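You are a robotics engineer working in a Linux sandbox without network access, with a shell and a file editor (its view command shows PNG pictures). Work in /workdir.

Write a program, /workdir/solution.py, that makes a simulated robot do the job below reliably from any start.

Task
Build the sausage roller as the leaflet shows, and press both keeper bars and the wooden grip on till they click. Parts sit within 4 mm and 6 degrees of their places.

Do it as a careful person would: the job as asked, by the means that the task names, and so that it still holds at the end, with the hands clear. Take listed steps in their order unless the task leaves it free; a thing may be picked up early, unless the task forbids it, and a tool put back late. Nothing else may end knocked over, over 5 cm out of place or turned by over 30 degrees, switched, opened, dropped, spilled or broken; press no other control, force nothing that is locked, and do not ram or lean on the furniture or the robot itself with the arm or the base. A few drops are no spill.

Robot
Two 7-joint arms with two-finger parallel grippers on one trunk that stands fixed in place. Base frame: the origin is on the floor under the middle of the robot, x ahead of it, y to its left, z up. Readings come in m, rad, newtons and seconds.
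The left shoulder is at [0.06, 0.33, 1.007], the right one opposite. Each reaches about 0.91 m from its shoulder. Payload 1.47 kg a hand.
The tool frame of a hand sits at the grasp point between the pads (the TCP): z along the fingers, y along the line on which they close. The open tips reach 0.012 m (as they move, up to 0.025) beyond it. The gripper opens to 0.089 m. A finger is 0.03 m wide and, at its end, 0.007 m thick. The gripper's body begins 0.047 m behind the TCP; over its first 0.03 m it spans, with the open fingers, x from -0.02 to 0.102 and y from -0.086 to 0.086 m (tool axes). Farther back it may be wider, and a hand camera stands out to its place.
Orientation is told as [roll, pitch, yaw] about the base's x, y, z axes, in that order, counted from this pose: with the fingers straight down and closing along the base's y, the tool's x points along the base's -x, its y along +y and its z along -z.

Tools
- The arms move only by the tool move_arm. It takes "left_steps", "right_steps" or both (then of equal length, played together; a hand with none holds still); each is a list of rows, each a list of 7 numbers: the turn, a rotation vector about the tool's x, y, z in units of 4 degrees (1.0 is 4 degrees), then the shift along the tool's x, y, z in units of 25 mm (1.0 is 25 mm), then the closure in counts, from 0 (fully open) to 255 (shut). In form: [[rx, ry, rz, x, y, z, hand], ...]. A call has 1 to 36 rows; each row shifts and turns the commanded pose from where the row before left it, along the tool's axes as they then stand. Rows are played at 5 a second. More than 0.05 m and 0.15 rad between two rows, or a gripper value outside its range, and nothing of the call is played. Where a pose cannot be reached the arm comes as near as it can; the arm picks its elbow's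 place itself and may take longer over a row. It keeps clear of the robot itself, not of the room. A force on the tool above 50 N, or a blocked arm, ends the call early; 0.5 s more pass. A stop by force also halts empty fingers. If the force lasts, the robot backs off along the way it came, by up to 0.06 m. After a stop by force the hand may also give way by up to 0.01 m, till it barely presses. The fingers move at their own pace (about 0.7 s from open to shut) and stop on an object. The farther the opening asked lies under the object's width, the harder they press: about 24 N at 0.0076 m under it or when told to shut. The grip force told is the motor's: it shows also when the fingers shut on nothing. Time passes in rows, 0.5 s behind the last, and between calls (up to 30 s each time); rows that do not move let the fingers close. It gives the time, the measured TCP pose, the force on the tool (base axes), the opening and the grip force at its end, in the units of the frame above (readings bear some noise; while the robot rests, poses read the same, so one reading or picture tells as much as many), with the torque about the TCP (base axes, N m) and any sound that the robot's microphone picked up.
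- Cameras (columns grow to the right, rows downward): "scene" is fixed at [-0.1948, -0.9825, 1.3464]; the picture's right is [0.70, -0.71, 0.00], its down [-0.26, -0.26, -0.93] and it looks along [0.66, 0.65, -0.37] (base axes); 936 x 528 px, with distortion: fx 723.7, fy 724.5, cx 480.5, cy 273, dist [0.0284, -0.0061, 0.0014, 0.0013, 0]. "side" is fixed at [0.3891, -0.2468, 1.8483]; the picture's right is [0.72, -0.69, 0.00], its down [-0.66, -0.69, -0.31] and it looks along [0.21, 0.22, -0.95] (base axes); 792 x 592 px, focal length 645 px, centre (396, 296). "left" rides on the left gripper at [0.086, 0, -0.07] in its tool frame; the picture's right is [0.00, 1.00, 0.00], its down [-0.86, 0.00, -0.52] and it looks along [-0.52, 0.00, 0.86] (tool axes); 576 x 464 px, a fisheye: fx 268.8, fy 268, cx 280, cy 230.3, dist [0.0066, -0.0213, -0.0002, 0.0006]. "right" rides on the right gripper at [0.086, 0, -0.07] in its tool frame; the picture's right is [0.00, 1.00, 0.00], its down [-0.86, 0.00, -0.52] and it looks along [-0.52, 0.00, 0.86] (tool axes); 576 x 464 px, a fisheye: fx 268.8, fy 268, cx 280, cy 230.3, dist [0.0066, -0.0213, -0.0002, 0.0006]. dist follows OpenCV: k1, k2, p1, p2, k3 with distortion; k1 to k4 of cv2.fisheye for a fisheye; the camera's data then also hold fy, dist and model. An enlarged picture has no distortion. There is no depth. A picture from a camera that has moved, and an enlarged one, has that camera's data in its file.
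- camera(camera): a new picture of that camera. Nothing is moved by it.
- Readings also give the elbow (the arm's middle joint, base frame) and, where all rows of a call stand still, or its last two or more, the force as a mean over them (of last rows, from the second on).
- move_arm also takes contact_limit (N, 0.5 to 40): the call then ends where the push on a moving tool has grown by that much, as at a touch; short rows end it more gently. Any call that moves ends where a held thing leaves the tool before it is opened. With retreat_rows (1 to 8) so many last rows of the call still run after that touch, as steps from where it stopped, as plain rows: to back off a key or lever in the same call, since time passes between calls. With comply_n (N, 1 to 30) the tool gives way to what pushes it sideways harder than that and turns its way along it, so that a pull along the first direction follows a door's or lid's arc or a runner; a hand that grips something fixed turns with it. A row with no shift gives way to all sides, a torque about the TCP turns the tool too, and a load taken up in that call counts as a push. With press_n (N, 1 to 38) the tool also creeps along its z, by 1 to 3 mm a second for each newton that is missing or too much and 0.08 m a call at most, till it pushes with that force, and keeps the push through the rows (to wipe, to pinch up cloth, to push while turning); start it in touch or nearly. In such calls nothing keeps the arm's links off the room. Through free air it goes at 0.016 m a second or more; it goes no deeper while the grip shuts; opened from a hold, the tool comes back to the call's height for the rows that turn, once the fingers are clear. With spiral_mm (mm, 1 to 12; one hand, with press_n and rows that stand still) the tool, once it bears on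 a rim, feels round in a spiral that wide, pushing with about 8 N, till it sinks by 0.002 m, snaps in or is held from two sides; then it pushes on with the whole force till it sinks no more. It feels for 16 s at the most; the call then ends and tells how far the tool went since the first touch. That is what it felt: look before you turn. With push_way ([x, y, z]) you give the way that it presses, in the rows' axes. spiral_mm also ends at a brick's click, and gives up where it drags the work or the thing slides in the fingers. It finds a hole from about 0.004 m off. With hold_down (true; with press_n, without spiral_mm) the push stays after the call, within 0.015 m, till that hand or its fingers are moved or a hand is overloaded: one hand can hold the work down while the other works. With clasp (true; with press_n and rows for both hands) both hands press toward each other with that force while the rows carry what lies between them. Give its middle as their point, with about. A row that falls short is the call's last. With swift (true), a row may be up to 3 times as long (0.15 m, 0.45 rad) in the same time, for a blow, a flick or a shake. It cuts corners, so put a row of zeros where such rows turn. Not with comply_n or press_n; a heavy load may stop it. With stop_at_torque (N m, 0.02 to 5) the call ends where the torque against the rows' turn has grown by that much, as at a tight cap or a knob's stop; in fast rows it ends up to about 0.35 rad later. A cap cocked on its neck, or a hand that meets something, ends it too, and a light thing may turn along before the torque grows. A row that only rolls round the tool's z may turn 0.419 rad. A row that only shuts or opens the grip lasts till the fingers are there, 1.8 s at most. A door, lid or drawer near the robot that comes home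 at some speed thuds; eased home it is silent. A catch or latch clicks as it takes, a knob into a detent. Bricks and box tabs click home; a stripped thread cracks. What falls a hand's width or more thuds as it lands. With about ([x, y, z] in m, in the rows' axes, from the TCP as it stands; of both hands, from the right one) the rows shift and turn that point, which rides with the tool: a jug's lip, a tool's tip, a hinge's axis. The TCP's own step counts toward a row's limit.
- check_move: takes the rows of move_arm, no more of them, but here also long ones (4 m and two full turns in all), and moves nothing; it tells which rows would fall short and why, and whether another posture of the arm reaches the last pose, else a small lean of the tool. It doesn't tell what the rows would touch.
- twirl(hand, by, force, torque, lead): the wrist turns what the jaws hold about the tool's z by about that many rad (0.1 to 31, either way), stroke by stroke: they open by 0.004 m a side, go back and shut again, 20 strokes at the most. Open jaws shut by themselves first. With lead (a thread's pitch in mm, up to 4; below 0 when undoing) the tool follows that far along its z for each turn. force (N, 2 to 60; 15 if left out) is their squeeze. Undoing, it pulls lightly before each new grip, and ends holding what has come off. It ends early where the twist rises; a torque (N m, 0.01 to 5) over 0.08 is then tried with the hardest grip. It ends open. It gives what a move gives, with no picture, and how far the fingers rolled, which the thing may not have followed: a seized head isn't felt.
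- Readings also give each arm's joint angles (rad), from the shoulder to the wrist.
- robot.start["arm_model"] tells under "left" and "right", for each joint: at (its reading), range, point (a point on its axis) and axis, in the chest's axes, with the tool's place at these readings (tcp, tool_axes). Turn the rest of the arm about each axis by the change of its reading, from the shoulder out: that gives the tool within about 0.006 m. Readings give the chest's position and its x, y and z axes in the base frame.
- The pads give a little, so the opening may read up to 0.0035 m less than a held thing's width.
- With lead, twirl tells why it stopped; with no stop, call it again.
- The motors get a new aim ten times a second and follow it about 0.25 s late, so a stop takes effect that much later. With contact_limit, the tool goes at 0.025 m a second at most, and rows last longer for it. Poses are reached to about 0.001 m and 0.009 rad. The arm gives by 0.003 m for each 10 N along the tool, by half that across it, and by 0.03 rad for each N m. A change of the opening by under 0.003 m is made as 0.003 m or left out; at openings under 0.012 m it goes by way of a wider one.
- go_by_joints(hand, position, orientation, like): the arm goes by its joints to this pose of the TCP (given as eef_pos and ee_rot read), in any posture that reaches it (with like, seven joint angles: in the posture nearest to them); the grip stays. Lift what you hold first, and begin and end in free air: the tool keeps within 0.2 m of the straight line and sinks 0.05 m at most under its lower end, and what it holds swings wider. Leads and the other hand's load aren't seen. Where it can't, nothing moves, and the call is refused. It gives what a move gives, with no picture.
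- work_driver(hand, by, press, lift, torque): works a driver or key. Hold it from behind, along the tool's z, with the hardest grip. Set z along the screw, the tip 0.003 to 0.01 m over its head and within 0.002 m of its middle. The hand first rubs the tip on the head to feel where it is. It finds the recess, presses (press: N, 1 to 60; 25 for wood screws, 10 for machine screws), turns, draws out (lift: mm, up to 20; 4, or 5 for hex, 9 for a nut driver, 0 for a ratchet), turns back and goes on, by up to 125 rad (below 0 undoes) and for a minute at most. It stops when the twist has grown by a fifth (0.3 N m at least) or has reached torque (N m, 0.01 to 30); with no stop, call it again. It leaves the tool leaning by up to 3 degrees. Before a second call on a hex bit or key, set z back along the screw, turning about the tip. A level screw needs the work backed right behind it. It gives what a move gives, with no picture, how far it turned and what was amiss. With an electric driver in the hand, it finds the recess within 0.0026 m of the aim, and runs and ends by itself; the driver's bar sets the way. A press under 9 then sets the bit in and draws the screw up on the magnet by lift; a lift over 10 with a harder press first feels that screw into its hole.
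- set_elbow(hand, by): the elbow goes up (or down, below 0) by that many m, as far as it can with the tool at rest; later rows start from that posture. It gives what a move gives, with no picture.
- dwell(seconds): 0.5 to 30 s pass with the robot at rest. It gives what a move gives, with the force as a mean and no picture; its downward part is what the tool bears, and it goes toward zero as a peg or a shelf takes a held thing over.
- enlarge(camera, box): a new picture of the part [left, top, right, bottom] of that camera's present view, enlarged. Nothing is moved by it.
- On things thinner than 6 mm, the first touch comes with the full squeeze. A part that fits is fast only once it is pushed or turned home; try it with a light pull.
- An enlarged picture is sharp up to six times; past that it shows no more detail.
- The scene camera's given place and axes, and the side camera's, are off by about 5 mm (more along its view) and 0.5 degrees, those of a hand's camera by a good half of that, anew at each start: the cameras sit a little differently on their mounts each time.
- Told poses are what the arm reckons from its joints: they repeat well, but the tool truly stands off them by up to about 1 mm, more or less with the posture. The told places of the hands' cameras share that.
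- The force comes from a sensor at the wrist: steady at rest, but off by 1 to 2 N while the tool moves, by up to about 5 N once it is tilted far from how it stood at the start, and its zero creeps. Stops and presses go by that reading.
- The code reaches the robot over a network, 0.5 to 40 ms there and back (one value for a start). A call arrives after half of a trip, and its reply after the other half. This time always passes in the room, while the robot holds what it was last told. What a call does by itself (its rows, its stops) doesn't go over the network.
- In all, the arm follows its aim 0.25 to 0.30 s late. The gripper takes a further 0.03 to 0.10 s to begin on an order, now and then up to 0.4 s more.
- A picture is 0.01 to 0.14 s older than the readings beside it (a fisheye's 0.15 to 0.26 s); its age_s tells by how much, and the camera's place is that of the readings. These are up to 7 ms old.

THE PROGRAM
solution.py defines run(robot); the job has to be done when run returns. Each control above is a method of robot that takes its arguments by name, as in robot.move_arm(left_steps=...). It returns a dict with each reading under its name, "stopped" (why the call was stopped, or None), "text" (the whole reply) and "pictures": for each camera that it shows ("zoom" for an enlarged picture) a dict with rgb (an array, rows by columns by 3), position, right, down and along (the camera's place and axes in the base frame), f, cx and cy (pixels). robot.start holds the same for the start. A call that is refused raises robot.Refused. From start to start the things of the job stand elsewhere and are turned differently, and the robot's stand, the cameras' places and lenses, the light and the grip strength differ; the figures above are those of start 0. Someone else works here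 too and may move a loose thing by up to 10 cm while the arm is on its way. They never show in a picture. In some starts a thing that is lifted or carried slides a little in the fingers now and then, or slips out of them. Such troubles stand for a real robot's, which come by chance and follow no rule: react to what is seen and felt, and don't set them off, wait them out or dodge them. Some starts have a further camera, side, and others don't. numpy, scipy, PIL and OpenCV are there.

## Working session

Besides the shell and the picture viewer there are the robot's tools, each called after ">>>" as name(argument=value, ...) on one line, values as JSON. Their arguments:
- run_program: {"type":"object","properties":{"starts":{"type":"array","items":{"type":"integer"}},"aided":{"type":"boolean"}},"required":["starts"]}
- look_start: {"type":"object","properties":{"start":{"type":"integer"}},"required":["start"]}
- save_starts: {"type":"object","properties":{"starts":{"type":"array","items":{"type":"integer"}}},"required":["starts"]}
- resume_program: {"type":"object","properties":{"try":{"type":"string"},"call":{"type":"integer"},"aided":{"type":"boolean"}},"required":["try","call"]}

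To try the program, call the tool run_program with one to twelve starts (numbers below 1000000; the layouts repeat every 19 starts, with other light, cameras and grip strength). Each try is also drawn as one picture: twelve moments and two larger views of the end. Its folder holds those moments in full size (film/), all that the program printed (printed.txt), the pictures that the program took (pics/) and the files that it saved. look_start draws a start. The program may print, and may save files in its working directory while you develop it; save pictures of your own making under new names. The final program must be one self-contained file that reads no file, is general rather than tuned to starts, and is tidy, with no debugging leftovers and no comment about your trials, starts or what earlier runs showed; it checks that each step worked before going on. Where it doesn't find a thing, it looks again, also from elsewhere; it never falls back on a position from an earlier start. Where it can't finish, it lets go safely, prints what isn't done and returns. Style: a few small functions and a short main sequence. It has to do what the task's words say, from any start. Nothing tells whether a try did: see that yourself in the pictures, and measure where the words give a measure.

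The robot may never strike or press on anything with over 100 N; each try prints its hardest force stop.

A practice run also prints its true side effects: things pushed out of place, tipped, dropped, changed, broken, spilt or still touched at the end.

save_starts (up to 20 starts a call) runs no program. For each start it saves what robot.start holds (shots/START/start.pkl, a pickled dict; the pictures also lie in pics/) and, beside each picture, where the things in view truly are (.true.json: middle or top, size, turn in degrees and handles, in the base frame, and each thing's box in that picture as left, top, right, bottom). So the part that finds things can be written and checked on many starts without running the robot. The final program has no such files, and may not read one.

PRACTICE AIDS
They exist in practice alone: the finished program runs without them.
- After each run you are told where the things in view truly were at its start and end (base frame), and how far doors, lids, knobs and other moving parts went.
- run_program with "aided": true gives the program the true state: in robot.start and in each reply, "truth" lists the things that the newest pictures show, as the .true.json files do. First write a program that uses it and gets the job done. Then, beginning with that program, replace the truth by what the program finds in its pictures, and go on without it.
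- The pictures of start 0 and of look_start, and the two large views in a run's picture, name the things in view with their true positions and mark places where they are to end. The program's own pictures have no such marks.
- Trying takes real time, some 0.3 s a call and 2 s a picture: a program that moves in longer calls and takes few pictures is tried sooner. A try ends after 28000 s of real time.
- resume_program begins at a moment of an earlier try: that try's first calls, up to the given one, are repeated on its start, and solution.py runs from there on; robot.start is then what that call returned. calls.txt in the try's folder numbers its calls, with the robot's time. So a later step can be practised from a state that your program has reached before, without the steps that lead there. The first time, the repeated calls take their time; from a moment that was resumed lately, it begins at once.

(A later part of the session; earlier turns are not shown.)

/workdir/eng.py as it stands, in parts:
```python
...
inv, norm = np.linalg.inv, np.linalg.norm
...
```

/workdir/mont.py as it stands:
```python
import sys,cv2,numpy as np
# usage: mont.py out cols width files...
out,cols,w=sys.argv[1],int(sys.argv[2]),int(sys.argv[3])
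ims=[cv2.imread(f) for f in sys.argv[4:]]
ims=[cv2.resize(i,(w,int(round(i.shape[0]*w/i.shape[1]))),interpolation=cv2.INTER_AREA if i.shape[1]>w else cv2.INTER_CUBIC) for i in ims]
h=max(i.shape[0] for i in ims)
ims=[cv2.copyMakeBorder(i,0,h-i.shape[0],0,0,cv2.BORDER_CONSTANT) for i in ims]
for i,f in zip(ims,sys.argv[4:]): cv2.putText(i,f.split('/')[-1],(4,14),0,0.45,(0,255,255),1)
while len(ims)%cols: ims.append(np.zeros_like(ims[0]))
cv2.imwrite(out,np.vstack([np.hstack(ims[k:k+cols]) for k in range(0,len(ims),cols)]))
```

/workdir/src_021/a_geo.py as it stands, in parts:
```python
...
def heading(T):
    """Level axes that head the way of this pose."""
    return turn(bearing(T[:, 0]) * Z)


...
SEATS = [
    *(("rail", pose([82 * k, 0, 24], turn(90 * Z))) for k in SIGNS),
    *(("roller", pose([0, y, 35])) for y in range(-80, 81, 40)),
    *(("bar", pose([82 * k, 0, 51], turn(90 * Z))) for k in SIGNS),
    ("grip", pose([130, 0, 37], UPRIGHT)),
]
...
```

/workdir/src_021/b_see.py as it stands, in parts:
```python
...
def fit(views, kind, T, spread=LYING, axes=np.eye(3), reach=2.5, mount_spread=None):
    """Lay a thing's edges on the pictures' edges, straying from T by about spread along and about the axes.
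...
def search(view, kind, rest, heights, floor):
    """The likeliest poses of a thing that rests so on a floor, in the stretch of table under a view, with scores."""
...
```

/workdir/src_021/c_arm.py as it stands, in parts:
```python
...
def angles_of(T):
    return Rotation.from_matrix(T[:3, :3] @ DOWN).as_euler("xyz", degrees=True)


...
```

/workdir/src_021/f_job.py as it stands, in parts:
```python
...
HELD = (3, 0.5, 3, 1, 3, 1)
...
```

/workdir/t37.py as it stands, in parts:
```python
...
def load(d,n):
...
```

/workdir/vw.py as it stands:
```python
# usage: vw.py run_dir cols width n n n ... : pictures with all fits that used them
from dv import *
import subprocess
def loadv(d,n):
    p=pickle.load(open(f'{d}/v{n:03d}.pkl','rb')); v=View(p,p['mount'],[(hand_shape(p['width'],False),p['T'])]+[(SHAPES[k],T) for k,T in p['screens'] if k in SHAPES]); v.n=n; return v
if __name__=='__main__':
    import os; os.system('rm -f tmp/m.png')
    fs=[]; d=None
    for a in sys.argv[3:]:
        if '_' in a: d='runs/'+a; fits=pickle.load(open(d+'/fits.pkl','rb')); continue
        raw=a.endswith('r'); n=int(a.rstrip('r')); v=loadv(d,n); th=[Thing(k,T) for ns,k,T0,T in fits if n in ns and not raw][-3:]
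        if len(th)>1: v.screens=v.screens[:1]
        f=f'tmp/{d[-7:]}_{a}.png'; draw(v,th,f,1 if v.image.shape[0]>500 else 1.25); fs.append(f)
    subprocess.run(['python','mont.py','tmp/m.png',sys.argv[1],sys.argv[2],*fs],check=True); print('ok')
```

View /workdir/tmp/m.png

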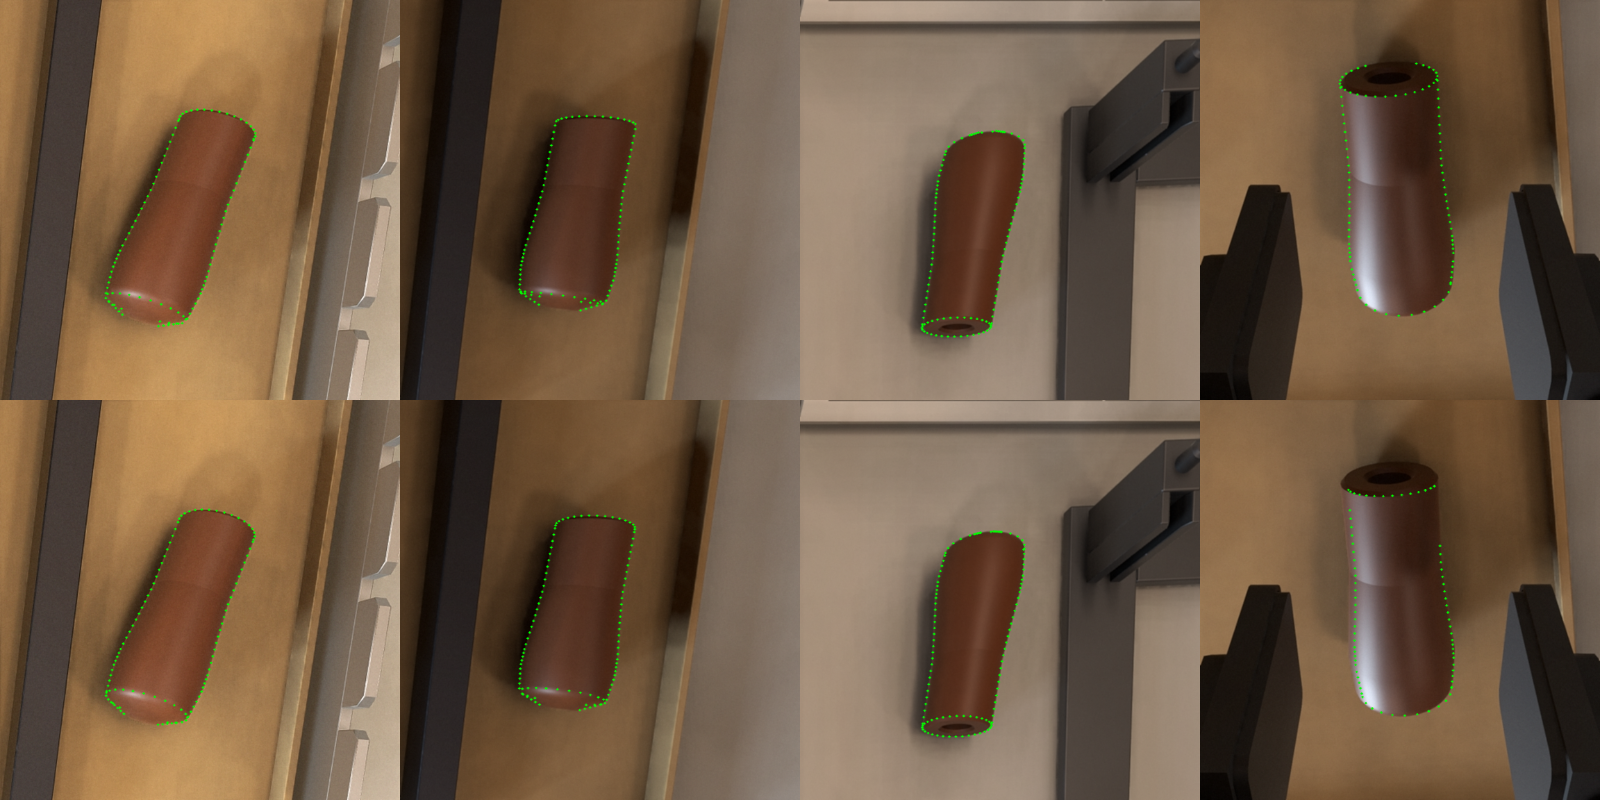

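```bash
cd /workdir && python sm.py 021_start10 | cut -c1-170 | head -90; grep -n '#32[5-9] ' runs/021_start10/log.txt | cut -c1-140
```

```text
  #38 LOOSE 0 10 grip(696,184,777|-61,-88,111)0.88P roller(621,-358,752|-6,0,91)0.76P
   SLIDE frame(710,-59,740|0,0,172) #44
   PICK frame(710,-59,740|0,0,172) #44 T(685,-57,767|y172 t0)
  #76 LOOSE 0 10 grip(696,184,777|99,-88,112)0.88P
   PICK rail(687,367,764|0,0,2) #82 T(688,367,764|y3 t0)
   HAND_OVER #89
   PICK rail(640,201,851|0,0,-90) #94 T(640,199,851|y-90 t1)
#109 INJECTED DROP of a rail
  #154 LOOSE 0 10 grip(695,184,778|-63,-88,109)0.88P rail(723,5,763|0,-2,84)0.79P
   PICK rail(723,5,763|0,-2,84) #154 T(724,6,764|y-95 t2)
#166 INJECTED DROP of a rail
  #212 LOOSE 0 10 grip(696,184,777|102,-88,109)0.88P rail(688,215,773|59,6,6)0.65P
   PICK rail(688,215,773|59,6,6) #212 T(690,322,764|y3 t0)
#213 a rail cannot be grasped
   PICK rail(689,322,764|0,0,2) #216 T(690,322,764|y3 t0)
   HAND_OVER #225
   PICK rail(639,199,850|0,0,-90) #230 T(640,199,850|y-90 t0)
   SHIFT rail(674,207,755|54,-3,-2) #262
   SLIDE rail(674,207,755|54,-3,-2) #262
   DRAG rail(674,207,755|54,-3,-2) #262
  #314 LOOSE 0 9 grip(709,166,777|-107,-88,115)0.85P rail(705,5,748|102,2,-94)0.71P
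   HAND_OVER #321
#323 the left arm did not arrive (stopped in row 4 (left hand): the held thing left the tool; the commanded
#329 the left arm did not arrive (None)
  #376 LOOSE 0 9 grip(709,166,777|-70,-88,115)0.84P rail(720,7,750|106,1,-93)0.72P
   PICK rail(720,7,750|106,1,-93) #376 T(721,7,746|y-93 t90)
#385 a rail cannot be grasped
   PICK rail(720,8,743|81,2,-93) #388 T(721,7,746|y-93 t90)
   HAND_OVER #395
   PICK rail(641,8,850|46,0,0) #400 T(641,8,852|y0 t52)
#492 a rail does not go into its seat
   SET_DOWN #494
  #520 LOOSE 0 9 grip(709,166,777|-64,-88,115)0.85P
   PICK rail(721,-226,759|0,0,0) #527 T(721,-225,760|y0 t0)
#600 INJECTED DROP of a roller
  #707 LOOSE 3 7 grip(709,166,777|-106,-88,114)0.85P roller(686,223,773|-2,-3,170)0.42P
   PICK roller(724,-355,754|0,0,91) #707 T(724,-354,755|y-88 t3)
#748 the right arm did not arrive (None)
   SET_DOWN #750
#753 INJECTED DROP of a roller
  #850 LOOSE 4 6 grip(709,166,777|-64,-88,115)0.83P roller(599,-41,798|-12,-1,83)0.56P
   PICK roller(775,-354,754|0,0,92) #850 T(775,-353,755|y-88 t34)
#861 the right arm did not arrive (None)
   SET_DOWN #863
  #967 LOOSE 4 6 grip(709,166,776|113,-88,117)0.84P roller(672,-66,777|-9,-11,152)0.52P
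   PICK roller(672,-66,777|-9,-11,152) #967 T(687,-69,789|y-18 t34)
   PRESS_HOME bar(764,-69,790|0,0,-97) #1088
   PRESS_HOME bar(601,-46,791|0,0,-96) #1141
#1155 INJECTED DROP of a grip
  #1174 LOOSE 9 1 grip(712,92,751|-18,-5,-152)0.83P
   PICK grip(712,92,751|-18,-5,-152) #1174 T(713,92,753|y107 t86)
   HAND_OVER #1183
   PICK grip(639,94,851|-24,-45,-90) #1187 T(639,93,852|y114 t47)
#1202 INJECTED DROP of a grip
  #1219 LOOSE 9 1 grip(571,19,754|25,2,151)0.87P
   SHIFT grip(571,19,754|25,2,151) #1219
   PICK grip(571,19,754|25,2,151) #1219 T(572,19,755|y62 t93)
   SET_DOWN #1225
#1227 the left arm did not arrive (stopped in row 3 (left hand): the held thing left the tool; the commanded
  #1266 LOOSE 9 0
#1266 no grip was found
EXC
449:  #325 t865 l n1 (691.2,-4.7,889.9|2.4,7.4,88.7) w31.6 F[ 0.6 -0.4 -0.4] q20,64,15,32,-6,83,-63    
451:  #326 t866 l n2 (691.2,-4.7,889.9|2.4,7.4,88.7) w38.9 F[ 0.6 -0.7 -0.3] q20,64,15,32,-6,83,-63    
452:  #327 t868 l n8 (687.6,3.0,929.0|2.3,7.4,88.7) w38.9 F[ 0.7 -0.4 -0.1] q21,65,15,22,-6,91,-63    
453:  #328 t869 l n2 (687.5,3.2,928.9|2.3,7.4,88.7) w38.9 F[ 0.7 -0.3  0. ] q21,65,15,22,-6,91,-63    
454:  #329 t870 l n4 (687.4,2.8,929.8|2.3,7.4,88.7) w38.9 F[ 0.7  0.  -0.2] q22,66,15,21,-6,92,-63    
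```

```bash
cd /workdir && awk '/#400 /,/#494 /' runs/021_start10/log.txt | grep -v '^    fit.*frame' | sed -e 's/ q[-0-9,]* / /' | cut -c1-150 | head -75; awk '/#1219/,/#1232 /' runs/021_start10/log.txt | cut -c1-170
```

```text
  #1219 t2506 l n12 (572.7,350.3,980.5|0.0,24.8,179.8) w88.8 F[ 0.3  0.6 -0.1] q-1,-7,0,132,2,30,-4    
LOOSE [0, 1, 2, 3, 4, 5, 6, 7, 8] grip(571.3,19.0,754.3|25.3,2.0,151.8)0.87P
INSTALL grip #1219
SHIFT grip(571.3,19.0,754.3|25.3,2.0,151.8) #1219
PICK grip(571.3,19.0,754.3|25.3,2.0,151.8) #1219
  #1220 t2540 l n16 (541.1,4.0,812.8|-28.5,28.9,137.9) w28.8 F[0.5 0.7 0.2] q22,25,18,118,-84,33,74    
    locate [1221, 1222] grip (570.9,19.1,754.8|6.6,5.6,150.0) from (571.3,19.0,754.3|25.3,2.0,151.8) 0.77 P
  #1223 t2550 l n4 (549.8,12.5,803.1|-22.3,33.8,139.2) w28.8 F[0.6 0.4 0.3] q19,26,16,119,-95,24,85    
  #1224 t2554 l n13 (568.3,11.1,780.2|-22.4,33.8,139.2) w28.8 F[0.3 0.6 0. ] q19,31,15,114,-99,23,87 conta5   
    short 0.2
  #1225 t2555 l n2 (568.3,11.1,780.2|-22.4,33.8,139.2) w25.2 F[0.4 0.5 0.2] q19,31,15,114,-99,23,87    
SET_DOWN #1225
  #1226 t2559 l n4 (567.7,11.2,804.0|-22.1,33.6,139.2) w25.2 F[-0.8 -0.7 -3.3] q18,28,15,116,-93,23,81 conta8   
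  #1227 t2561 l n18 (578.6,37.3,853.9|-20.7,33.7,142.3) w14.8 F[0.8 0.4 0.4] q13,20,16,119,-81,21,70  stopped in row 3 (left hand): the held thing left the tool; the comm
TROUBLE the left arm did not arrive (stopped in row 3 (left hand): the held thing left the tool; the commanded pose is now the measured one)
WITHDRAW #1227
  #1228 t2561 r n1 (571.3,-350.2,980.2|-0.2,25.1,179.8) w88.8 F[0.4 0.7 0.4] q0,-7,-3,132,1,29,-3    
  #1229 t2562 l n1 (578.6,37.2,853.9|-20.7,33.6,142.2) w14.8 F[0.6 0.5 0.2] q13,20,16,119,-81,21,70    
LET_GO 22.8 #1229
  #1230 t2563 l n2 (578.6,37.2,853.9|-20.7,33.6,142.3) w22.7 F[0.9 0.5 0.2] q13,20,16,119,-81,21,70    
  #1231 t2566 l n8 (550.4,39.3,888.9|-20.7,33.6,142.3) w22.7 F[0.6 0.7 0.1] q13,12,19,125,-73,21,64    
  #1232 t2566 l n1 (550.5,39.0,889.8|-20.7,33.6,142.3) w22.7 F[ 0.5  0.8 -0.1] q13,12,19,125,-73,21,64    
```

```bash
cd /workdir && awk '/#400/,/#494 /' runs/021_start10/log.txt | grep -v '^    fit.*frame' | sed -e 's/ q[-0-9,]* / /' | cut -c1-150 | head -64
```

```text
PICK rail(641.1,8.8,850.8|46.3,-0.4,0.3) #400
  #401 t1077 r n13 (617.0,-34.8,892.8|-48.2,14.0,165.6) w19.6 F[0.8 0.4 0.4]    
    locate [402, 403, 404] rail (641.0,5.2,848.7|48.3,-0.2,0.5) from (641.1,8.8,850.8|46.3,-0.4,0.3) 0.67 P
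  #405 t1086 r n4 (622.4,-29.4,879.1|-50.1,13.4,165.3) w19.6 F[0.5 0.2 0.3]    
  #406 t1089 r n13 (632.5,-8.0,860.8|-50.1,13.4,165.3) w19.6 F[0.5 0.4 0.2] conta5   
    short -0.1
  #407 t1090 r n2 (632.9,-7.4,861.2|-50.7,12.9,165.0) w3.9 F[0.2 1.4 2.4]    
LET_GO 51.5 #407
  #408 t1091 l n2 (561.0,22.5,868.0|38.4,7.6,-173.5) w51.2 F[ 0.  -0.2  0.2]    
  #409 t1094 l n8 (553.3,50.1,902.7|38.5,7.7,-173.9) w51.2 F[0.5 0.  0. ]    
  #410 t1094 l n1 (553.3,50.1,902.7|38.5,7.7,-173.9) w51.2 F[ 0.4 -0.1  0.1]    
  #411 t1097 l n12 (571.3,349.6,980.7|-0.3,25.1,179.9) w88.8 F[ 0.6 -0.1 -0.2]    
  #412 t1099 r n4 (632.2,-8.0,886.3|-50.0,13.4,165.3) w3.9 F[ 0.3  0.5 -0.7] conta8   
  #413 t1105 r n26 (599.0,-55.9,836.6|0.0,19.9,-96.8) w3.9 F[ 0.4  0.2 -1. ]    
ALIGN rail #413
    fit [414, 415, 416] rail (600.8,-48.5,818.7|-0.1,0.4,83.3) moved [-0.57  0.28 -0.17  0.59  0.31 -0.1 ] 0.80
    fit [414, 415, 416] rail (600.8,-48.5,818.7|-0.0,0.4,83.3) moved [ 0.    0.04 -0.02  0.07 -0.01 -0.02] 0.80
    astray 3.0 7.9
  #417 t1106 r n3 (600.2,-58.0,833.6|0.1,17.2,-96.8) w3.9 F[ 0.5  0.4 -1.2]    
  #418 t1108 r n3 (600.2,-58.0,833.7|0.1,17.2,-96.8) w3.9 F[ 0.5  0.4 -1.1]    
  #419 t1109 r n3 (599.7,-57.0,834.5|0.1,17.2,-97.3) w3.9 F[ 0.4  0.5 -0.9]    
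  #420 t1110 r n3 (601.3,-57.3,834.2|0.1,17.2,-97.3) w3.9 F[ 0.5  0.6 -0.9]    
  #421 t1111 r n3 (599.9,-56.7,834.0|0.1,17.1,-96.8) w3.9 F[ 0.3  0.4 -0.9]    
    fit [422, 423, 424] rail (600.9,-50.5,815.3|2.4,2.8,83.4) moved [-0.37  0.68 -0.43  2.46 -0.34  0.14] 0.78
    fit [422, 423, 424] rail (600.7,-50.4,815.3|2.6,2.8,83.3) moved [ 0.    0.2  -0.04  0.29 -0.04 -0.09] 0.78
    astray 1.9 0.2
  #425 t1113 r n3 (601.1,-57.4,834.8|2.5,16.9,-96.1) w3.9 F[ 0.4  0.3 -1.1]    
  #426 t1114 r n3 (600.2,-58.1,834.4|2.5,16.9,-96.1) w3.9 F[ 0.4  0.2 -0.7]    
  #427 t1115 r n3 (600.5,-56.3,834.4|3.2,16.8,-95.9) w3.9 F[ 0.5  0.3 -0.9]    
  #428 t1116 r n3 (601.0,-57.1,833.7|3.2,16.8,-95.9) w3.9 F[ 0.6  0.3 -0.8]    
    fit [429, 430, 431] rail (602.6,-51.1,815.2|-0.4,3.1,83.2) moved [-0.13  0.14  0.18 -0.05 -0.    0.  ] 0.80
    fit [429, 430, 431] rail (602.5,-51.1,815.2|-0.4,3.1,83.2) moved [-0.    0.02  0.01  0.01  0.   -0.01] 0.80
    astray 0.9 -0.4
  #432 t1118 r n3 (600.4,-57.0,834.2|2.5,16.9,-96.6) w3.9 F[ 0.1  0.2 -1. ]    
  #433 t1119 r n3 (600.4,-57.1,834.1|2.9,17.1,-96.0) w3.9 F[ 0.5  0.2 -0.9]    
  #434 t1122 r n27 (601.3,-54.7,822.5|3.0,19.0,-95.9) w3.9 F[0.  0.7 1.1] conta6 stopped in row 11 (right hand): TOUCH  
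    short 39.4
  #435 t1124 r n6 (600.4,-54.2,832.4|3.0,18.9,-95.9) w3.9 F[ 0.3  0.4 -1.2]    
ALIGN rail #435
    fit [436, 437, 438] rail (601.7,-46.9,814.4|-0.1,0.8,83.3) moved [ 0.62  0.27  0.31 -0.02 -0.13  0.04] 0.78
    fit [436, 437, 438] rail (601.7,-46.9,814.4|-0.1,0.8,83.2) moved [ 0.    0.05 -0.02  0.04 -0.01 -0.02] 0.77
    astray 4.0 3.1
  #439 t1125 r n3 (600.3,-57.2,834.4|2.8,16.8,-96.4) w3.9 F[ 0.2  0.2 -0.8]    
  #440 t1127 r n3 (600.3,-57.2,834.0|2.8,16.8,-96.4) w3.9 F[ 0.4  0.2 -0.7]    
  #441 t1128 r n3 (600.2,-57.2,833.6|2.7,16.8,-95.9) w3.9 F[ 0.3  0.3 -1. ]    
  #442 t1129 r n3 (600.2,-57.2,833.7|2.7,16.8,-95.9) w3.9 F[ 0.3  0.3 -0.9]    
    fit [443, 444, 445] rail (601.7,-50.9,815.0|0.2,2.5,83.2) moved [-0.32 -0.36 -0.46  0.04 -0.48 -0.15] 0.80
    fit [443, 444, 445] rail (601.7,-50.9,815.0|0.2,2.5,83.2) moved [-0.   -0.04  0.01 -0.03  0.    0.02] 0.80
    astray 0.7 0.3
  #446 t1131 r n3 (600.9,-56.7,834.2|3.0,16.4,-95.9) w3.9 F[ 0.4  0.4 -0.6]    
  #447 t1134 r n27 (601.3,-54.4,822.6|3.2,18.3,-96.2) w3.9 F[-0.1  0.1  0.8] conta6 stopped in row 11 (right hand): TOUCH  
    short 39.3
  #448 t1135 r n6 (601.4,-53.9,833.3|3.2,18.3,-96.2) w3.9 F[ 0.1  0.3 -1. ]    
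ALIGN rail #448
    fit [449, 450, 451] rail (603.1,-47.2,815.0|-0.2,0.4,82.9) moved [-0.04  0.1   0.19  0.08 -0.5   0.12] 0.80
    fit [449, 450, 451] rail (603.0,-47.2,815.0|-0.2,0.4,82.9) moved [-0.    0.01  0.01  0.01  0.   -0.01] 0.80
    astray 4.2 4.4
  #452 t1137 r n3 (600.9,-56.5,834.2|3.0,16.1,-95.8) w3.9 F[ 0.5  0.3 -0.8]    
  #453 t1138 r n3 (600.3,-56.6,834.0|2.9,15.4,-95.8) w3.9 F[ 0.1  0.8 -0.6]    
    fit [454, 455, 456] rail (601.6,-50.6,815.2|-0.0,3.3,83.5) moved [ 0.17  0.11 -0.12 -0.07 -0.07  0.08] 0.83
    fit [454, 455, 456] rail (601.6,-50.6,815.2|-0.0,3.3,83.4) moved [ 0.    0.02 -0.02  0.01 -0.01 -0.01] 0.83
    astray 1.0 -0.1
  #457 t1140 r n3 (599.9,-56.7,834.6|2.9,15.4,-96.3) w3.9 F[ 0.2  0.6 -0.6]    
  #458 t1141 r n3 (599.9,-56.7,834.6|2.9,15.4,-96.3) w3.9 F[ 0.1  0.5 -0.4]    
```

```bash
cd /workdir && awk '/#458 /,/#494 /' runs/021_start10/log.txt | grep -E 'TOUCH|short|astray|fit.*frame' | sed -e 's/ q[-0-9,]* / /' | cut -c1-130 | head -30; python - <<'EOF'
import pickle,numpy as np
for n in (431,445,456):
    d=pickle.load(open(f'/workdir/runs/021_start10/v{n}.pkl','rb'))
    for t in d['truth']:
        if 'rail' in t['name'] and 'tray' not in t['name'] or 'frame' in t['name']: print(n,t['name'],t['centre'],t['yaw'],t['tilt'])
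EOF
python vw.py 3 520 021_start10 443 444 445
```

```text
  #461 t1146 r n27 (601.2,-54.3,822.6|2.9,18.0,-96.2) w3.9 F[0.2 0.3 0.6] conta6 stopped in row 11 (right hand): TOUCH  
    short 39.2
    fit [463, 464, 465] frame (683.4,-59.0,740.0|0.0,0.0,173.1) moved [0.18 0.17 0.02 0.04 0.02 0.01] 0.80
    astray 4.5 3.4
    fit [467, 468, 469] frame (683.5,-59.5,740.2|-0.0,0.0,173.1) moved [-0.24  0.5   0.16 -0.01  0.03 -0.03] 0.79
    astray 0.8 -0.4
  #471 t1157 r n27 (599.5,-56.6,796.4|2.5,18.2,-96.3) w3.9 F[ 0.8  1.5 -3.6] conta6 stopped in row 23 (right hand): TOUCH  
    short 12.7
    fit [473, 474, 475] frame (684.0,-59.3,739.9|0.1,0.0,173.1) moved [-0.45 -0.22 -0.07  0.05  0.03  0.06] 0.80
    astray 1.5 9.4
    fit [477, 478, 479] frame (683.7,-59.2,740.1|0.0,0.0,173.1) moved [ 0.29 -0.15  0.14  0.05  0.01  0.01] 0.78
    astray 0.2 1.1
  #480 t1164 r n27 (600.7,-54.2,822.8|3.2,16.6,-96.0) w3.9 F[0.4 0.1 0.8] conta6 stopped in row 12 (right hand): TOUCH  
    short 39.5
    fit [482, 483, 484] frame (683.9,-59.3,740.1|0.0,0.0,173.1) moved [-0.19  0.14  0.06  0.04  0.01 -0.02] 0.79
    astray 4.7 5.2
    fit [487, 488, 489] frame (683.8,-59.1,740.0|0.0,0.0,173.1) moved [ 0.11 -0.22  0.02  0.03  0.05  0.02] 0.80
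    astray 1.1 0.6
  #491 t1174 r n27 (600.9,-53.8,822.7|2.9,16.4,-96.3) w3.9 F[ 0.7 -1.4  1. ] conta6 stopped in row 12 (right hand): TOUCH  
    short 39.1
431 sausage roller frame [0.656, -0.054, 0.767] 173.0 0
431 notched side rail [0.602, -0.049, 0.816] 83.0 4
431 notched side rail [0.763, -0.067, 0.765] -97.0 0
445 sausage roller frame [0.656, -0.054, 0.767] 173.0 0
445 notched side rail [0.601, -0.049, 0.816] 83.0 3
445 notched side rail [0.763, -0.067, 0.765] -97.0 0
456 sausage roller frame [0.656, -0.054, 0.767] 173.0 0
456 notched side rail [0.601, -0.049, 0.816] 84.0 4
456 notched side rail [0.763, -0.067, 0.765] -97.0 0
ok
```

View /workdir/tmp/m.png

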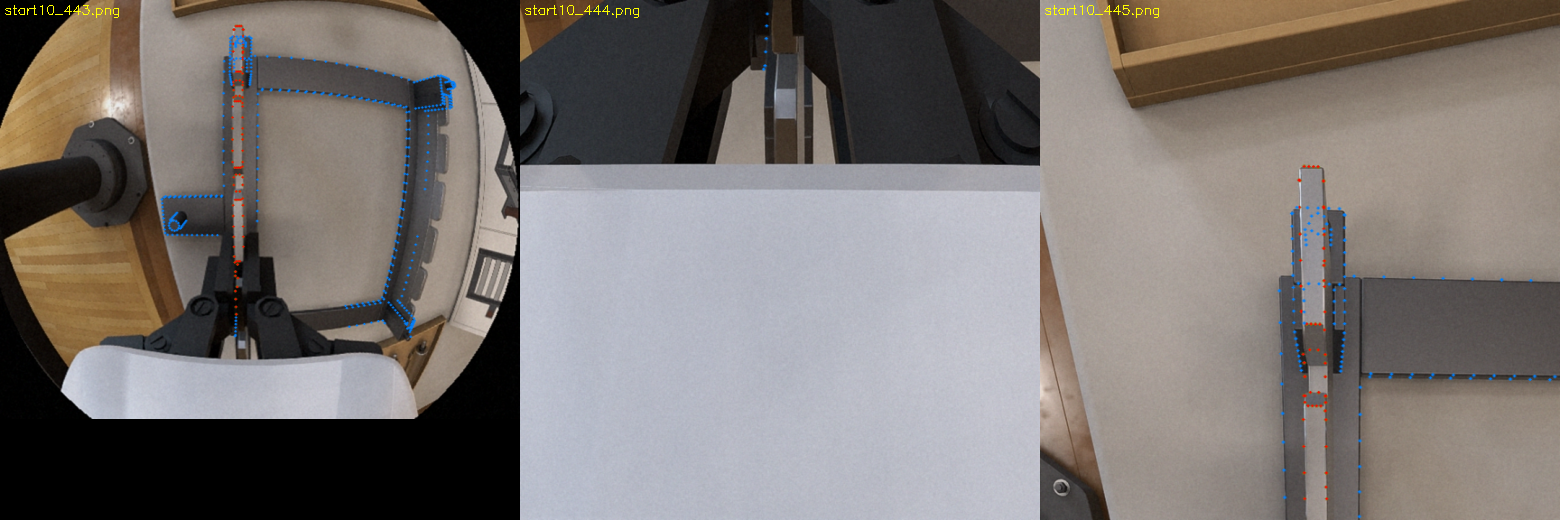

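```bash
cd /workdir && cat > t41.py <<'EOF'
# held part's constrained DOFs as the fits saw them
from vw import *
import re
R={}
for d in sorted(glob.glob('runs/021*')+glob.glob('runs/020*')+glob.glob('runs/019*')):
    fits=pickle.load(open(d+'/fits.pkl','rb'))
    for a,b in zip(fits,fits[1:]):
        if a[0]==b[0] and b[1]=='frame' and a[1]!='frame':
            p=pickle.load(open('%s/v%03d.pkl'%(d,a[0][0]),'rb'))
            if p['width']>{'rail':5,'bar':15,'roller':23,'grip':30}[a[1]]: continue
            H=inv(p['T'])@a[3]
            if abs(a[3][2,3]-(b[3]@dict(SEATS)[a[1]])[2,3])<6: continue
            yrow=H[1,:3]  # tool y in part axes
            k=np.argmax(abs(yrow)); yrow=yrow*np.sign(yrow[k])
            R.setdefault(a[1],[]).append((H[1,3],np.degrees(yrow[0]),np.degrees(yrow[2]) if a[1] in('rail','bar') else 0,d[5:],a[0][0]))
for k,r in R.items():
    A=np.array([x[:3] for x in r]); print(k,len(r),'sd',A.std(0),'p95',np.percentile(abs(A),95,axis=0),'max',abs(A).max(0))
    bad={}
    for x in r:
        if abs(x[2])>1.5 or abs(x[1])>1: bad.setdefault(x[3],[]).append('%d:%.1f/%.1f'%(x[4],x[1],x[2]))
    for d,v in bad.items(): print('   ',d,*v[:8])
EOF
python t41.py
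```

```text
rail 87 sd [0.44 0.15 1.02] p95 [0.98 0.27 2.82] max [1.31 0.75 2.91]
    021_start10 422:0.2/-2.7 429:0.2/-2.7 436:0.2/-2.7 443:0.0/-2.7 449:0.1/-2.8 454:0.2/-2.8 463:0.1/-2.9 467:0.1/-2.8
roller 190 sd [0.65 0.3  0.  ] p95 [1.45 0.79 0.  ] max [1.88 1.72 0.  ]
    020_start10 987:-1.0/0.0
    020_start28 111:-1.7/0.0 115:-1.2/0.0 349:-1.0/0.0 396:1.0/0.0
    020_start30 1027:1.0/0.0 1032:1.0/0.0
    021_start10 1030:-1.0/0.0
bar 123 sd [0.47 0.14 0.3 ] p95 [1.16 0.33 0.66] max [1.37 0.54 0.93]
grip 22 sd [0.51 0.37 0.  ] p95 [1.41 0.86 0.  ] max [1.43 0.93 0.  ]
```

```bash
cd /workdir && cat > t42.py <<'EOF'
# attempts per insert
import glob,re,sys
R={}
for d in sorted(sum((glob.glob('runs/%s*'%a) for a in sys.argv[1:]),[])):
    cur=None; al=False
    for l in open(d+'/log.txt'):
        if l.startswith('ALIGN'):
            k=l.split()[1]; al=True
            if cur is None: cur=[]; R.setdefault(k,[]).append((d[5:].replace('start',''),l.split()[2],cur))
        elif al and 'short' in l[:12]: cur.append(round(float(l.split()[1]))); al=False
        elif l.startswith(('LET_GO','TROUBLE','INSTALL')): cur=None; al=False
for k,r in R.items():
    print(k,len(r),'first try',sum(len(c)==1 for _,_,c in r)); print('   ',*['%s%s%s'%x for x in r if len(x[2])>1])
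EOF
python t42.py 017 018 019 020 021
```

```text
rail 37 first try 25
    020_10#348[39, 39, 39, 38, 38, 38] 021_10#413[39, 39, 39, 13, 40, 39]
roller 82 first try 55
    020_28#328[9, 8, 5, 5, 8, 6] 020_30#649[12, 11, 12, 11, 10, 12] 020_30#922[12, 10, 13, 12, 10, 12]
bar 31 first try 14
    020_10#1045[6, 8, 8, 7, 7, 9] 020_28#592[5, 10, 0] 020_30#1330[6, 8, 1] 021_10#1104[5, 10, 1] 021_2#257[6, 7, 0] 021_31#408[5, 2] 021_31#485[10, 10, 2] 021_32#664[8, 9, 2] 021_32#783[6, 8, 1]
grip 11 first try 8
   
```

```bash
cd /workdir && cat t18.py; cat > t43.py <<'EOF'
# bias of (held part - frame) along the hand's x at first align, against truth
from vw import *
import re
K={'rail':'side rail','roller':'steel','bar':'keeper','grip':'wooden'}
for kind in sys.argv[1].split(','):
  A=[]
  for d in sorted(sum((glob.glob('runs/%s*'%a) for a in sys.argv[2:]),[])):
    fits=pickle.load(open(d+'/fits.pkl','rb')); last=0; grp=[]
    for a,b in zip(fits,fits[1:]):
        if a[0]==b[0] and b[1]=='frame' and a[1]==kind:
            p=pickle.load(open('%s/v%03d.pkl'%(d,a[0][0]),'rb'))
            if not p['truth'] or p['width']>{'rail':5,'bar':15,'roller':23,'grip':30}[kind]: continue
            if abs(a[3][2,3]-(b[3]@dict(SEATS)[kind])[2,3])<6: continue
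            ts=[t for t in p['truth'] if K[kind] in t['name']]; fs=[t for t in p['truth'] if 'frame' in t['name']]
            if not ts or not fs: continue
            c=min((np.array(t['centre'])*1000 for t in ts),key=lambda c:norm(c-a[3][:3,3])); f=np.array(fs[0]['centre'])*1000-25.5*b[3][:3,0]-27*Z
            Hh=heading(p['T']); ep,ef=(a[3][:3,3]-c)@Hh,(b[3][:3,3]-f)@Hh
            H=inv(p['T'])@a[3]
            if a[0][0]-last>25: grp=[]; A.append((d[5:].replace('start',''),a[0][0],grp,angles_of(p['T'])[1],H[0,3]))
            last=a[0][0]; grp.append(np.r_[ep,ef])
  print(kind)
  for d,n,g,lean,al in A:
    m=np.mean(g,0)
    if len(sys.argv[1].split(','))==1: print('  ',d,n,len(g),'lean %.0f x %.0f'%(lean,al),'part',m[:3].round(1),'frame',m[3:].round(1),'rel',(m[:3]-m[3:]).round(1))
  M=np.array([np.mean(g,0) for _,_,g,_,_ in A]); print('  mean',M.mean(0),'rel',(M[:,:3]-M[:,3:]).mean(0),'sd',(M[:,:3]-M[:,3:]).std(0))
EOF
python t43.py bar 021; python t43.py rail,roller,grip 021; python t43.py bar,rail 020 019
```

```text
# bias of held-part vs frame estimates against truth, in tool-level axes (x toward camera side, y across, z up)
from vw import *
import os
K={'rail':'side rail','roller':'steel','bar':'keeper','grip':'wooden'}
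res={}
for d in sorted(glob.glob('runs/01[39]_*')+glob.glob('runs/018*')):
    fits=pickle.load(open(d+'/fits.pkl','rb'))
    for a,b,c in zip(fits,fits[1:],fits[2:]):
        if not(a[0]==b[0]==c[0] and a[1]==b[1] in K and c[1]=='frame'): continue
        kind=a[1]
        if len(sys.argv)>1 and kind not in sys.argv[1:]: continue
        vs=[loadv(d,n) for n in a[0]]; tr=vs[0].data['truth']
        if not tr: continue
        H=vs[0].data['T']; A=H[:3,:3]
        part=fit(vs,kind,fit(vs,kind,a[2],HELD,A).T,HELD,A)
        tp=[np.array(t['centre'])*1000 for t in tr if K[kind] in t['name']]; tf=[t for t in as_things(tr) if t.kind=='frame']
        if not tp or not tf or part.score<0.6: continue
        p=min(tp,key=lambda p:norm(p-part.T[:3,3]))
        others=[t for t in as_things(tr) if t.kind in ('rail','roller','bar') and norm(t.T[:3,3]-p)>3]
        for v in vs: v.screens+=[(t.shape,t.T) for t in [part,*others]]
        fr=fit(vs,'frame',level(c[2]),SEEN_AGAIN)
        # the frame's centre is what truth rounds
        ef=carry(fr.T,25.5*X)-carry(tf[0].T,25.5*X); ep=part.T[:3,3]-p+Z*(kind!='x')*1
        L=heading(H); e=(ep-ef)@L
        res.setdefault(kind,[]).append([*e,*(ep@L),part.score,fr.score,angles_of(H)[1]])
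        if kind=='bar' and 'start10' in d: print(d[5:],a[0][0],e,'%.2f'%part.score)
for k,r in res.items():
    r=np.array(r); print(k,len(r),'mean',r.mean(0),'\n    sd',r.std(0))
bar
   021_10 1063 4 lean 35 x 57 part [-2.5 -1.7 -5.3] frame [-2.2 -1.2 -0.2] rel [-0.4 -0.6 -5.1]
   021_10 1105 6 lean 25 x -2 part [-1.5  0.7 -1.2] frame [-0.5  0.4  0. ] rel [-1.1  0.3 -1.3]
   021_16 325 3 lean 25 x -2 part [-0.4 -0.7 -3.6] frame [-1.   0.6  0.1] rel [ 0.6 -1.3 -3.7]
   021_16 440 2 lean 15 x 20 part [ 0.1 -0.7 -0.4] frame [-1.3 -0.3  0. ] rel [ 1.4 -0.4 -0.4]
   021_16 521 2 lean 15 x 19 part [-0.2 -0.7 -0.9] frame [-0.5 -1.3  0.2] rel [ 0.3  0.6 -1.1]
   021_2 258 6 lean 15 x -1 part [-0.9 -0.7 -2.6] frame [-0.7  0.2  0.2] rel [-0.1 -0.9 -2.8]
   021_2 363 2 lean 15 x 19 part [ 0.8 -0.6 -1.4] frame [-0.9 -0.3 -0.1] rel [ 1.7 -0.3 -1.2]
   021_2 448 2 lean 15 x 19 part [-0.1 -0.7 -1.9] frame [-0.6 -0.2  0.1] rel [ 0.5 -0.5 -2. ]
   021_25 371 2 lean 15 x -1 part [ 0.  -0.6 -1.3] frame [0.2 0.3 0.3] rel [-0.2 -0.9 -1.6]
   021_25 478 2 lean 15 x -2 part [ 0.3 -0.6 -0.5] frame [0.2 0.3 0.2] rel [ 0.1 -0.9 -0.7]
   021_25 557 2 lean 15 x -39 part [ 0.3  0.4 -0.1] frame [ 0.7 -0.   0.5] rel [-0.3  0.4 -0.6]
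   021_31 409 6 lean 25 x -1 part [-0.7 -0.6  1.4] frame [-1.  -0.4  0. ] rel [ 0.3 -0.2  1.3]
   021_31 486 6 lean 15 x -2 part [-2.  -0.7  0.1] frame [-0.6 -0.6  0.2] rel [-1.4 -0.1 -0.1]
   021_32 665 8 lean 15 x 19 part [-6.8 -0.  -1.1] frame [-0.1  0.1  0.3] rel [-6.7 -0.1 -1.5]
   021_32 784 7 lean 15 x -1 part [-0.8 -0.6 -1.6] frame [ 0.4 -0.6 -0.3] rel [-1.2 -0.  -1.3]
   021_32 849 2 lean 15 x -0 part [-0.2  0.2 -1.6] frame [0.7 0.5 0.4] rel [-1.  -0.3 -1.9]
  mean [-0.92 -0.48 -1.37 -0.44 -0.16  0.13] rel [-0.48 -0.32 -1.51] sd [1.81 0.51 1.43]
rail
  mean [-0.95 -0.71 -0.08 -0.76 -0.52  0.26] rel [-0.19 -0.19 -0.34] sd [0.47 0.54 0.72]
roller
  mean [-0.08 -0.38 -1.4   0.18 -0.35  0.55] rel [-0.26 -0.03 -1.95] sd [0.49 0.92 2.09]
grip
  mean [-0.87 -0.14  0.04 -0.08 -0.25  0.76] rel [-0.79  0.11 -0.72] sd [0.38 0.22 0.64]
bar
  mean [ 0.41 -0.64 -1.75 -0.18 -0.59  0.18] rel [ 0.59 -0.05 -1.93] sd [0.92 0.36 0.98]
rail
  mean [-0.44 -0.54 -0.05 -0.48 -0.4   0.6 ] rel [ 0.04 -0.13 -0.65] sd [0.35 0.5  0.24]
```

```bash
cd /workdir && cat > t44.py <<'EOF'
# first look at align: free fit against a fit pinned to the grasp
from vw import *
import re,os
K={'rail':'side rail','roller':'steel','bar':'keeper','grip':'wooden'}
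kind=sys.argv[1]; E=[]
for d in sorted(sum((glob.glob('runs/%s*'%a) for a in sys.argv[2:]),[])):
    last=-99
    for l in open(d+'/log.txt'):
        m=re.search(r'ALIGN %s.*#(\d+)'%kind,l)
        if l.startswith('PICK'): last=-99
        if not m or last>0: continue
        n=last=int(m[1])
        if not os.path.exists('%s/state%03d.pkl'%(d,n)) or not os.path.exists('%s/v%03d.pkl'%(d,n+1)): continue
        s=pickle.load(open('%s/state%03d.pkl'%(d,n),'rb')); held=[a[1] for a in s['arms'] if a[0]==kind][0]
        vs=[loadv(d,k) for k in range(n+1,n+(3 if kind=='grip' else 4))]; H=vs[0].data['T']; A=H[:3,:3]; tr=vs[0].data['truth']
        if not tr: continue
        free=fit(vs,kind,fit(vs,kind,H@held,HELD,A).T,HELD,A)
        T=H@held; P=(3,0.5,0.03,0.3,0.02,1)
        pin=fit(vs,kind,fit(vs,kind,T,P,heading(T)).T,P,heading(T))
        ts=[t for t in tr if K[kind] in t['name']]; t=min(ts,key=lambda t:norm(np.array(t['centre'])*1000-T[:3,3])); c=np.array(t['centre'])*1000
        L=heading(H); e=[((x[:3,3]-c)@L) for x in (T,free.T,pin.T)]
        tilt=lambda T:np.degrees(np.arcsin((T[:3,0]*np.sign(T[:3,0]@L[:,0]))[2]))
        print(d[5:].replace('start',''),n,'t%d'%t['tilt'],'nominal',e[0][[0,2]].round(1),'free',e[1][[0,2]].round(1),'%.2f'%free.score,'dtilt %.1f'%(tilt(free.T)-tilt(T)),'pin',e[2][[0,2]].round(1),'%.2f'%pin.score,flush=True)
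        if t['tilt']<20: E.append(e)
E=np.array(E); print('mean',E.mean(0)[:,[0,2]],'sd',E.std(0)[:,[0,2]])
EOF
python t44.py bar 020 021
```

```text
020_10 1045 t3 nominal [-2.  -5.9] free [-2.5 -3.9] 0.85 dtilt -2.5 pin [-1.7 -5.9] 0.76
020_22 461 t0 nominal [-0.2 -0.3] free [-1.1 -0.3] 0.82 dtilt 0.1 pin [-1.  -0.3] 0.82
020_22 493 t0 nominal [-0.1 -0.5] free [-0.5 -0.7] 0.81 dtilt -0.1 pin [-0.7 -0.5] 0.79
020_28 531 t0 nominal [ 0.4 -0.4] free [ 0.9 -2.8] 0.88 dtilt 0.9 pin [ 0.6 -0.4] 0.86
020_28 592 t179 nominal [ 0.6 -3.9] free [ 0.5 -3.7] 0.84 dtilt 0.3 pin [ 0.8 -3.9] 0.84
020_30 1297 t0 nominal [ 0.4 -0. ] free [ 0.8 -2. ] 0.84 dtilt 0.6 pin [ 0.3 -0. ] 0.82
020_30 1330 t1 nominal [ 1.  -0.1] free [ 0.9 -1.5] 0.82 dtilt 0.6 pin [ 0.9 -0.1] 0.82
021_10 1062 t1 nominal [-0.6  1.3] free [-2.7 -5.4] 0.84 dtilt -2.2 pin [-1.4  1.3] 0.83
021_10 1104 t1 nominal [-2.  -0.3] free [-1.8 -2.6] 0.82 dtilt 1.0 pin [-2.  -0.3] 0.81
021_16 324 t0 nominal [-0.6 -0.5] free [-0.4 -3.2] 0.82 dtilt 1.1 pin [-0.8 -0.5] 0.80
021_16 439 t178 nominal [-0.  -0.1] free [0.  1.2] 0.69 dtilt 3.1 pin [ 0.1 -0.1] 0.75
021_16 520 t1 nominal [-0.6  0.5] free [-0.5  0.3] 0.74 dtilt 1.9 pin [-0.4  0.5] 0.73
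021_2 257 t0 nominal [-1.5 -0.6] free [-0.8 -2.4] 0.84 dtilt 0.8 pin [-0.9 -0.6] 0.83
021_2 362 t179 nominal [ 0.9 -0.6] free [ 0.9 -0.7] 0.80 dtilt 2.3 pin [ 0.8 -0.6] 0.73
021_2 447 t1 nominal [-0.3 -0.5] free [-0.3 -2. ] 0.79 dtilt 1.2 pin [-0.3 -0.5] 0.77
021_25 370 t1 nominal [ 0.3 -0.6] free [ 0.1 -1.4] 0.80 dtilt 0.9 pin [ 0.7 -0.6] 0.79
021_25 477 t179 nominal [ 0.8 -1.4] free [ 0.4 -0.5] 0.81 dtilt 0.2 pin [ 1.1 -1.4] 0.80
021_25 556 t2 nominal [ 0.2 -1. ] free [0.2 0.7] 0.77 dtilt 0.0 pin [ 0.7 -1. ] 0.78
021_31 408 t1 nominal [-1.6 -0.3] free [-1.2  0.2] 0.83 dtilt -0.4 pin [-1.4 -0.3] 0.84
021_31 485 t0 nominal [-0.7  1.7] free [-1.4  0. ] 0.83 dtilt 0.2 pin [-2.2  1.7] 0.81
021_32 664 t179 nominal [-3.3 -2.1] free [-3.3 -0.6] 0.71 dtilt -0.7 pin [-3.3 -2.1] 0.72
021_32 783 t2 nominal [-0.3 -0.5] free [-1.  -1.4] 0.79 dtilt 1.1 pin [-0.2 -0.5] 0.77
021_32 848 t1 nominal [-0.6  0.2] free [-0.2 -1.7] 0.89 dtilt 0.7 pin [-0.6  0.2] 0.86
mean [[-0.49 -0.44]
 [-0.63 -1.67]
 [-0.58 -0.44]] sd [[0.82 1.48]
 [1.02 1.55]
 [0.93 1.48]]
```

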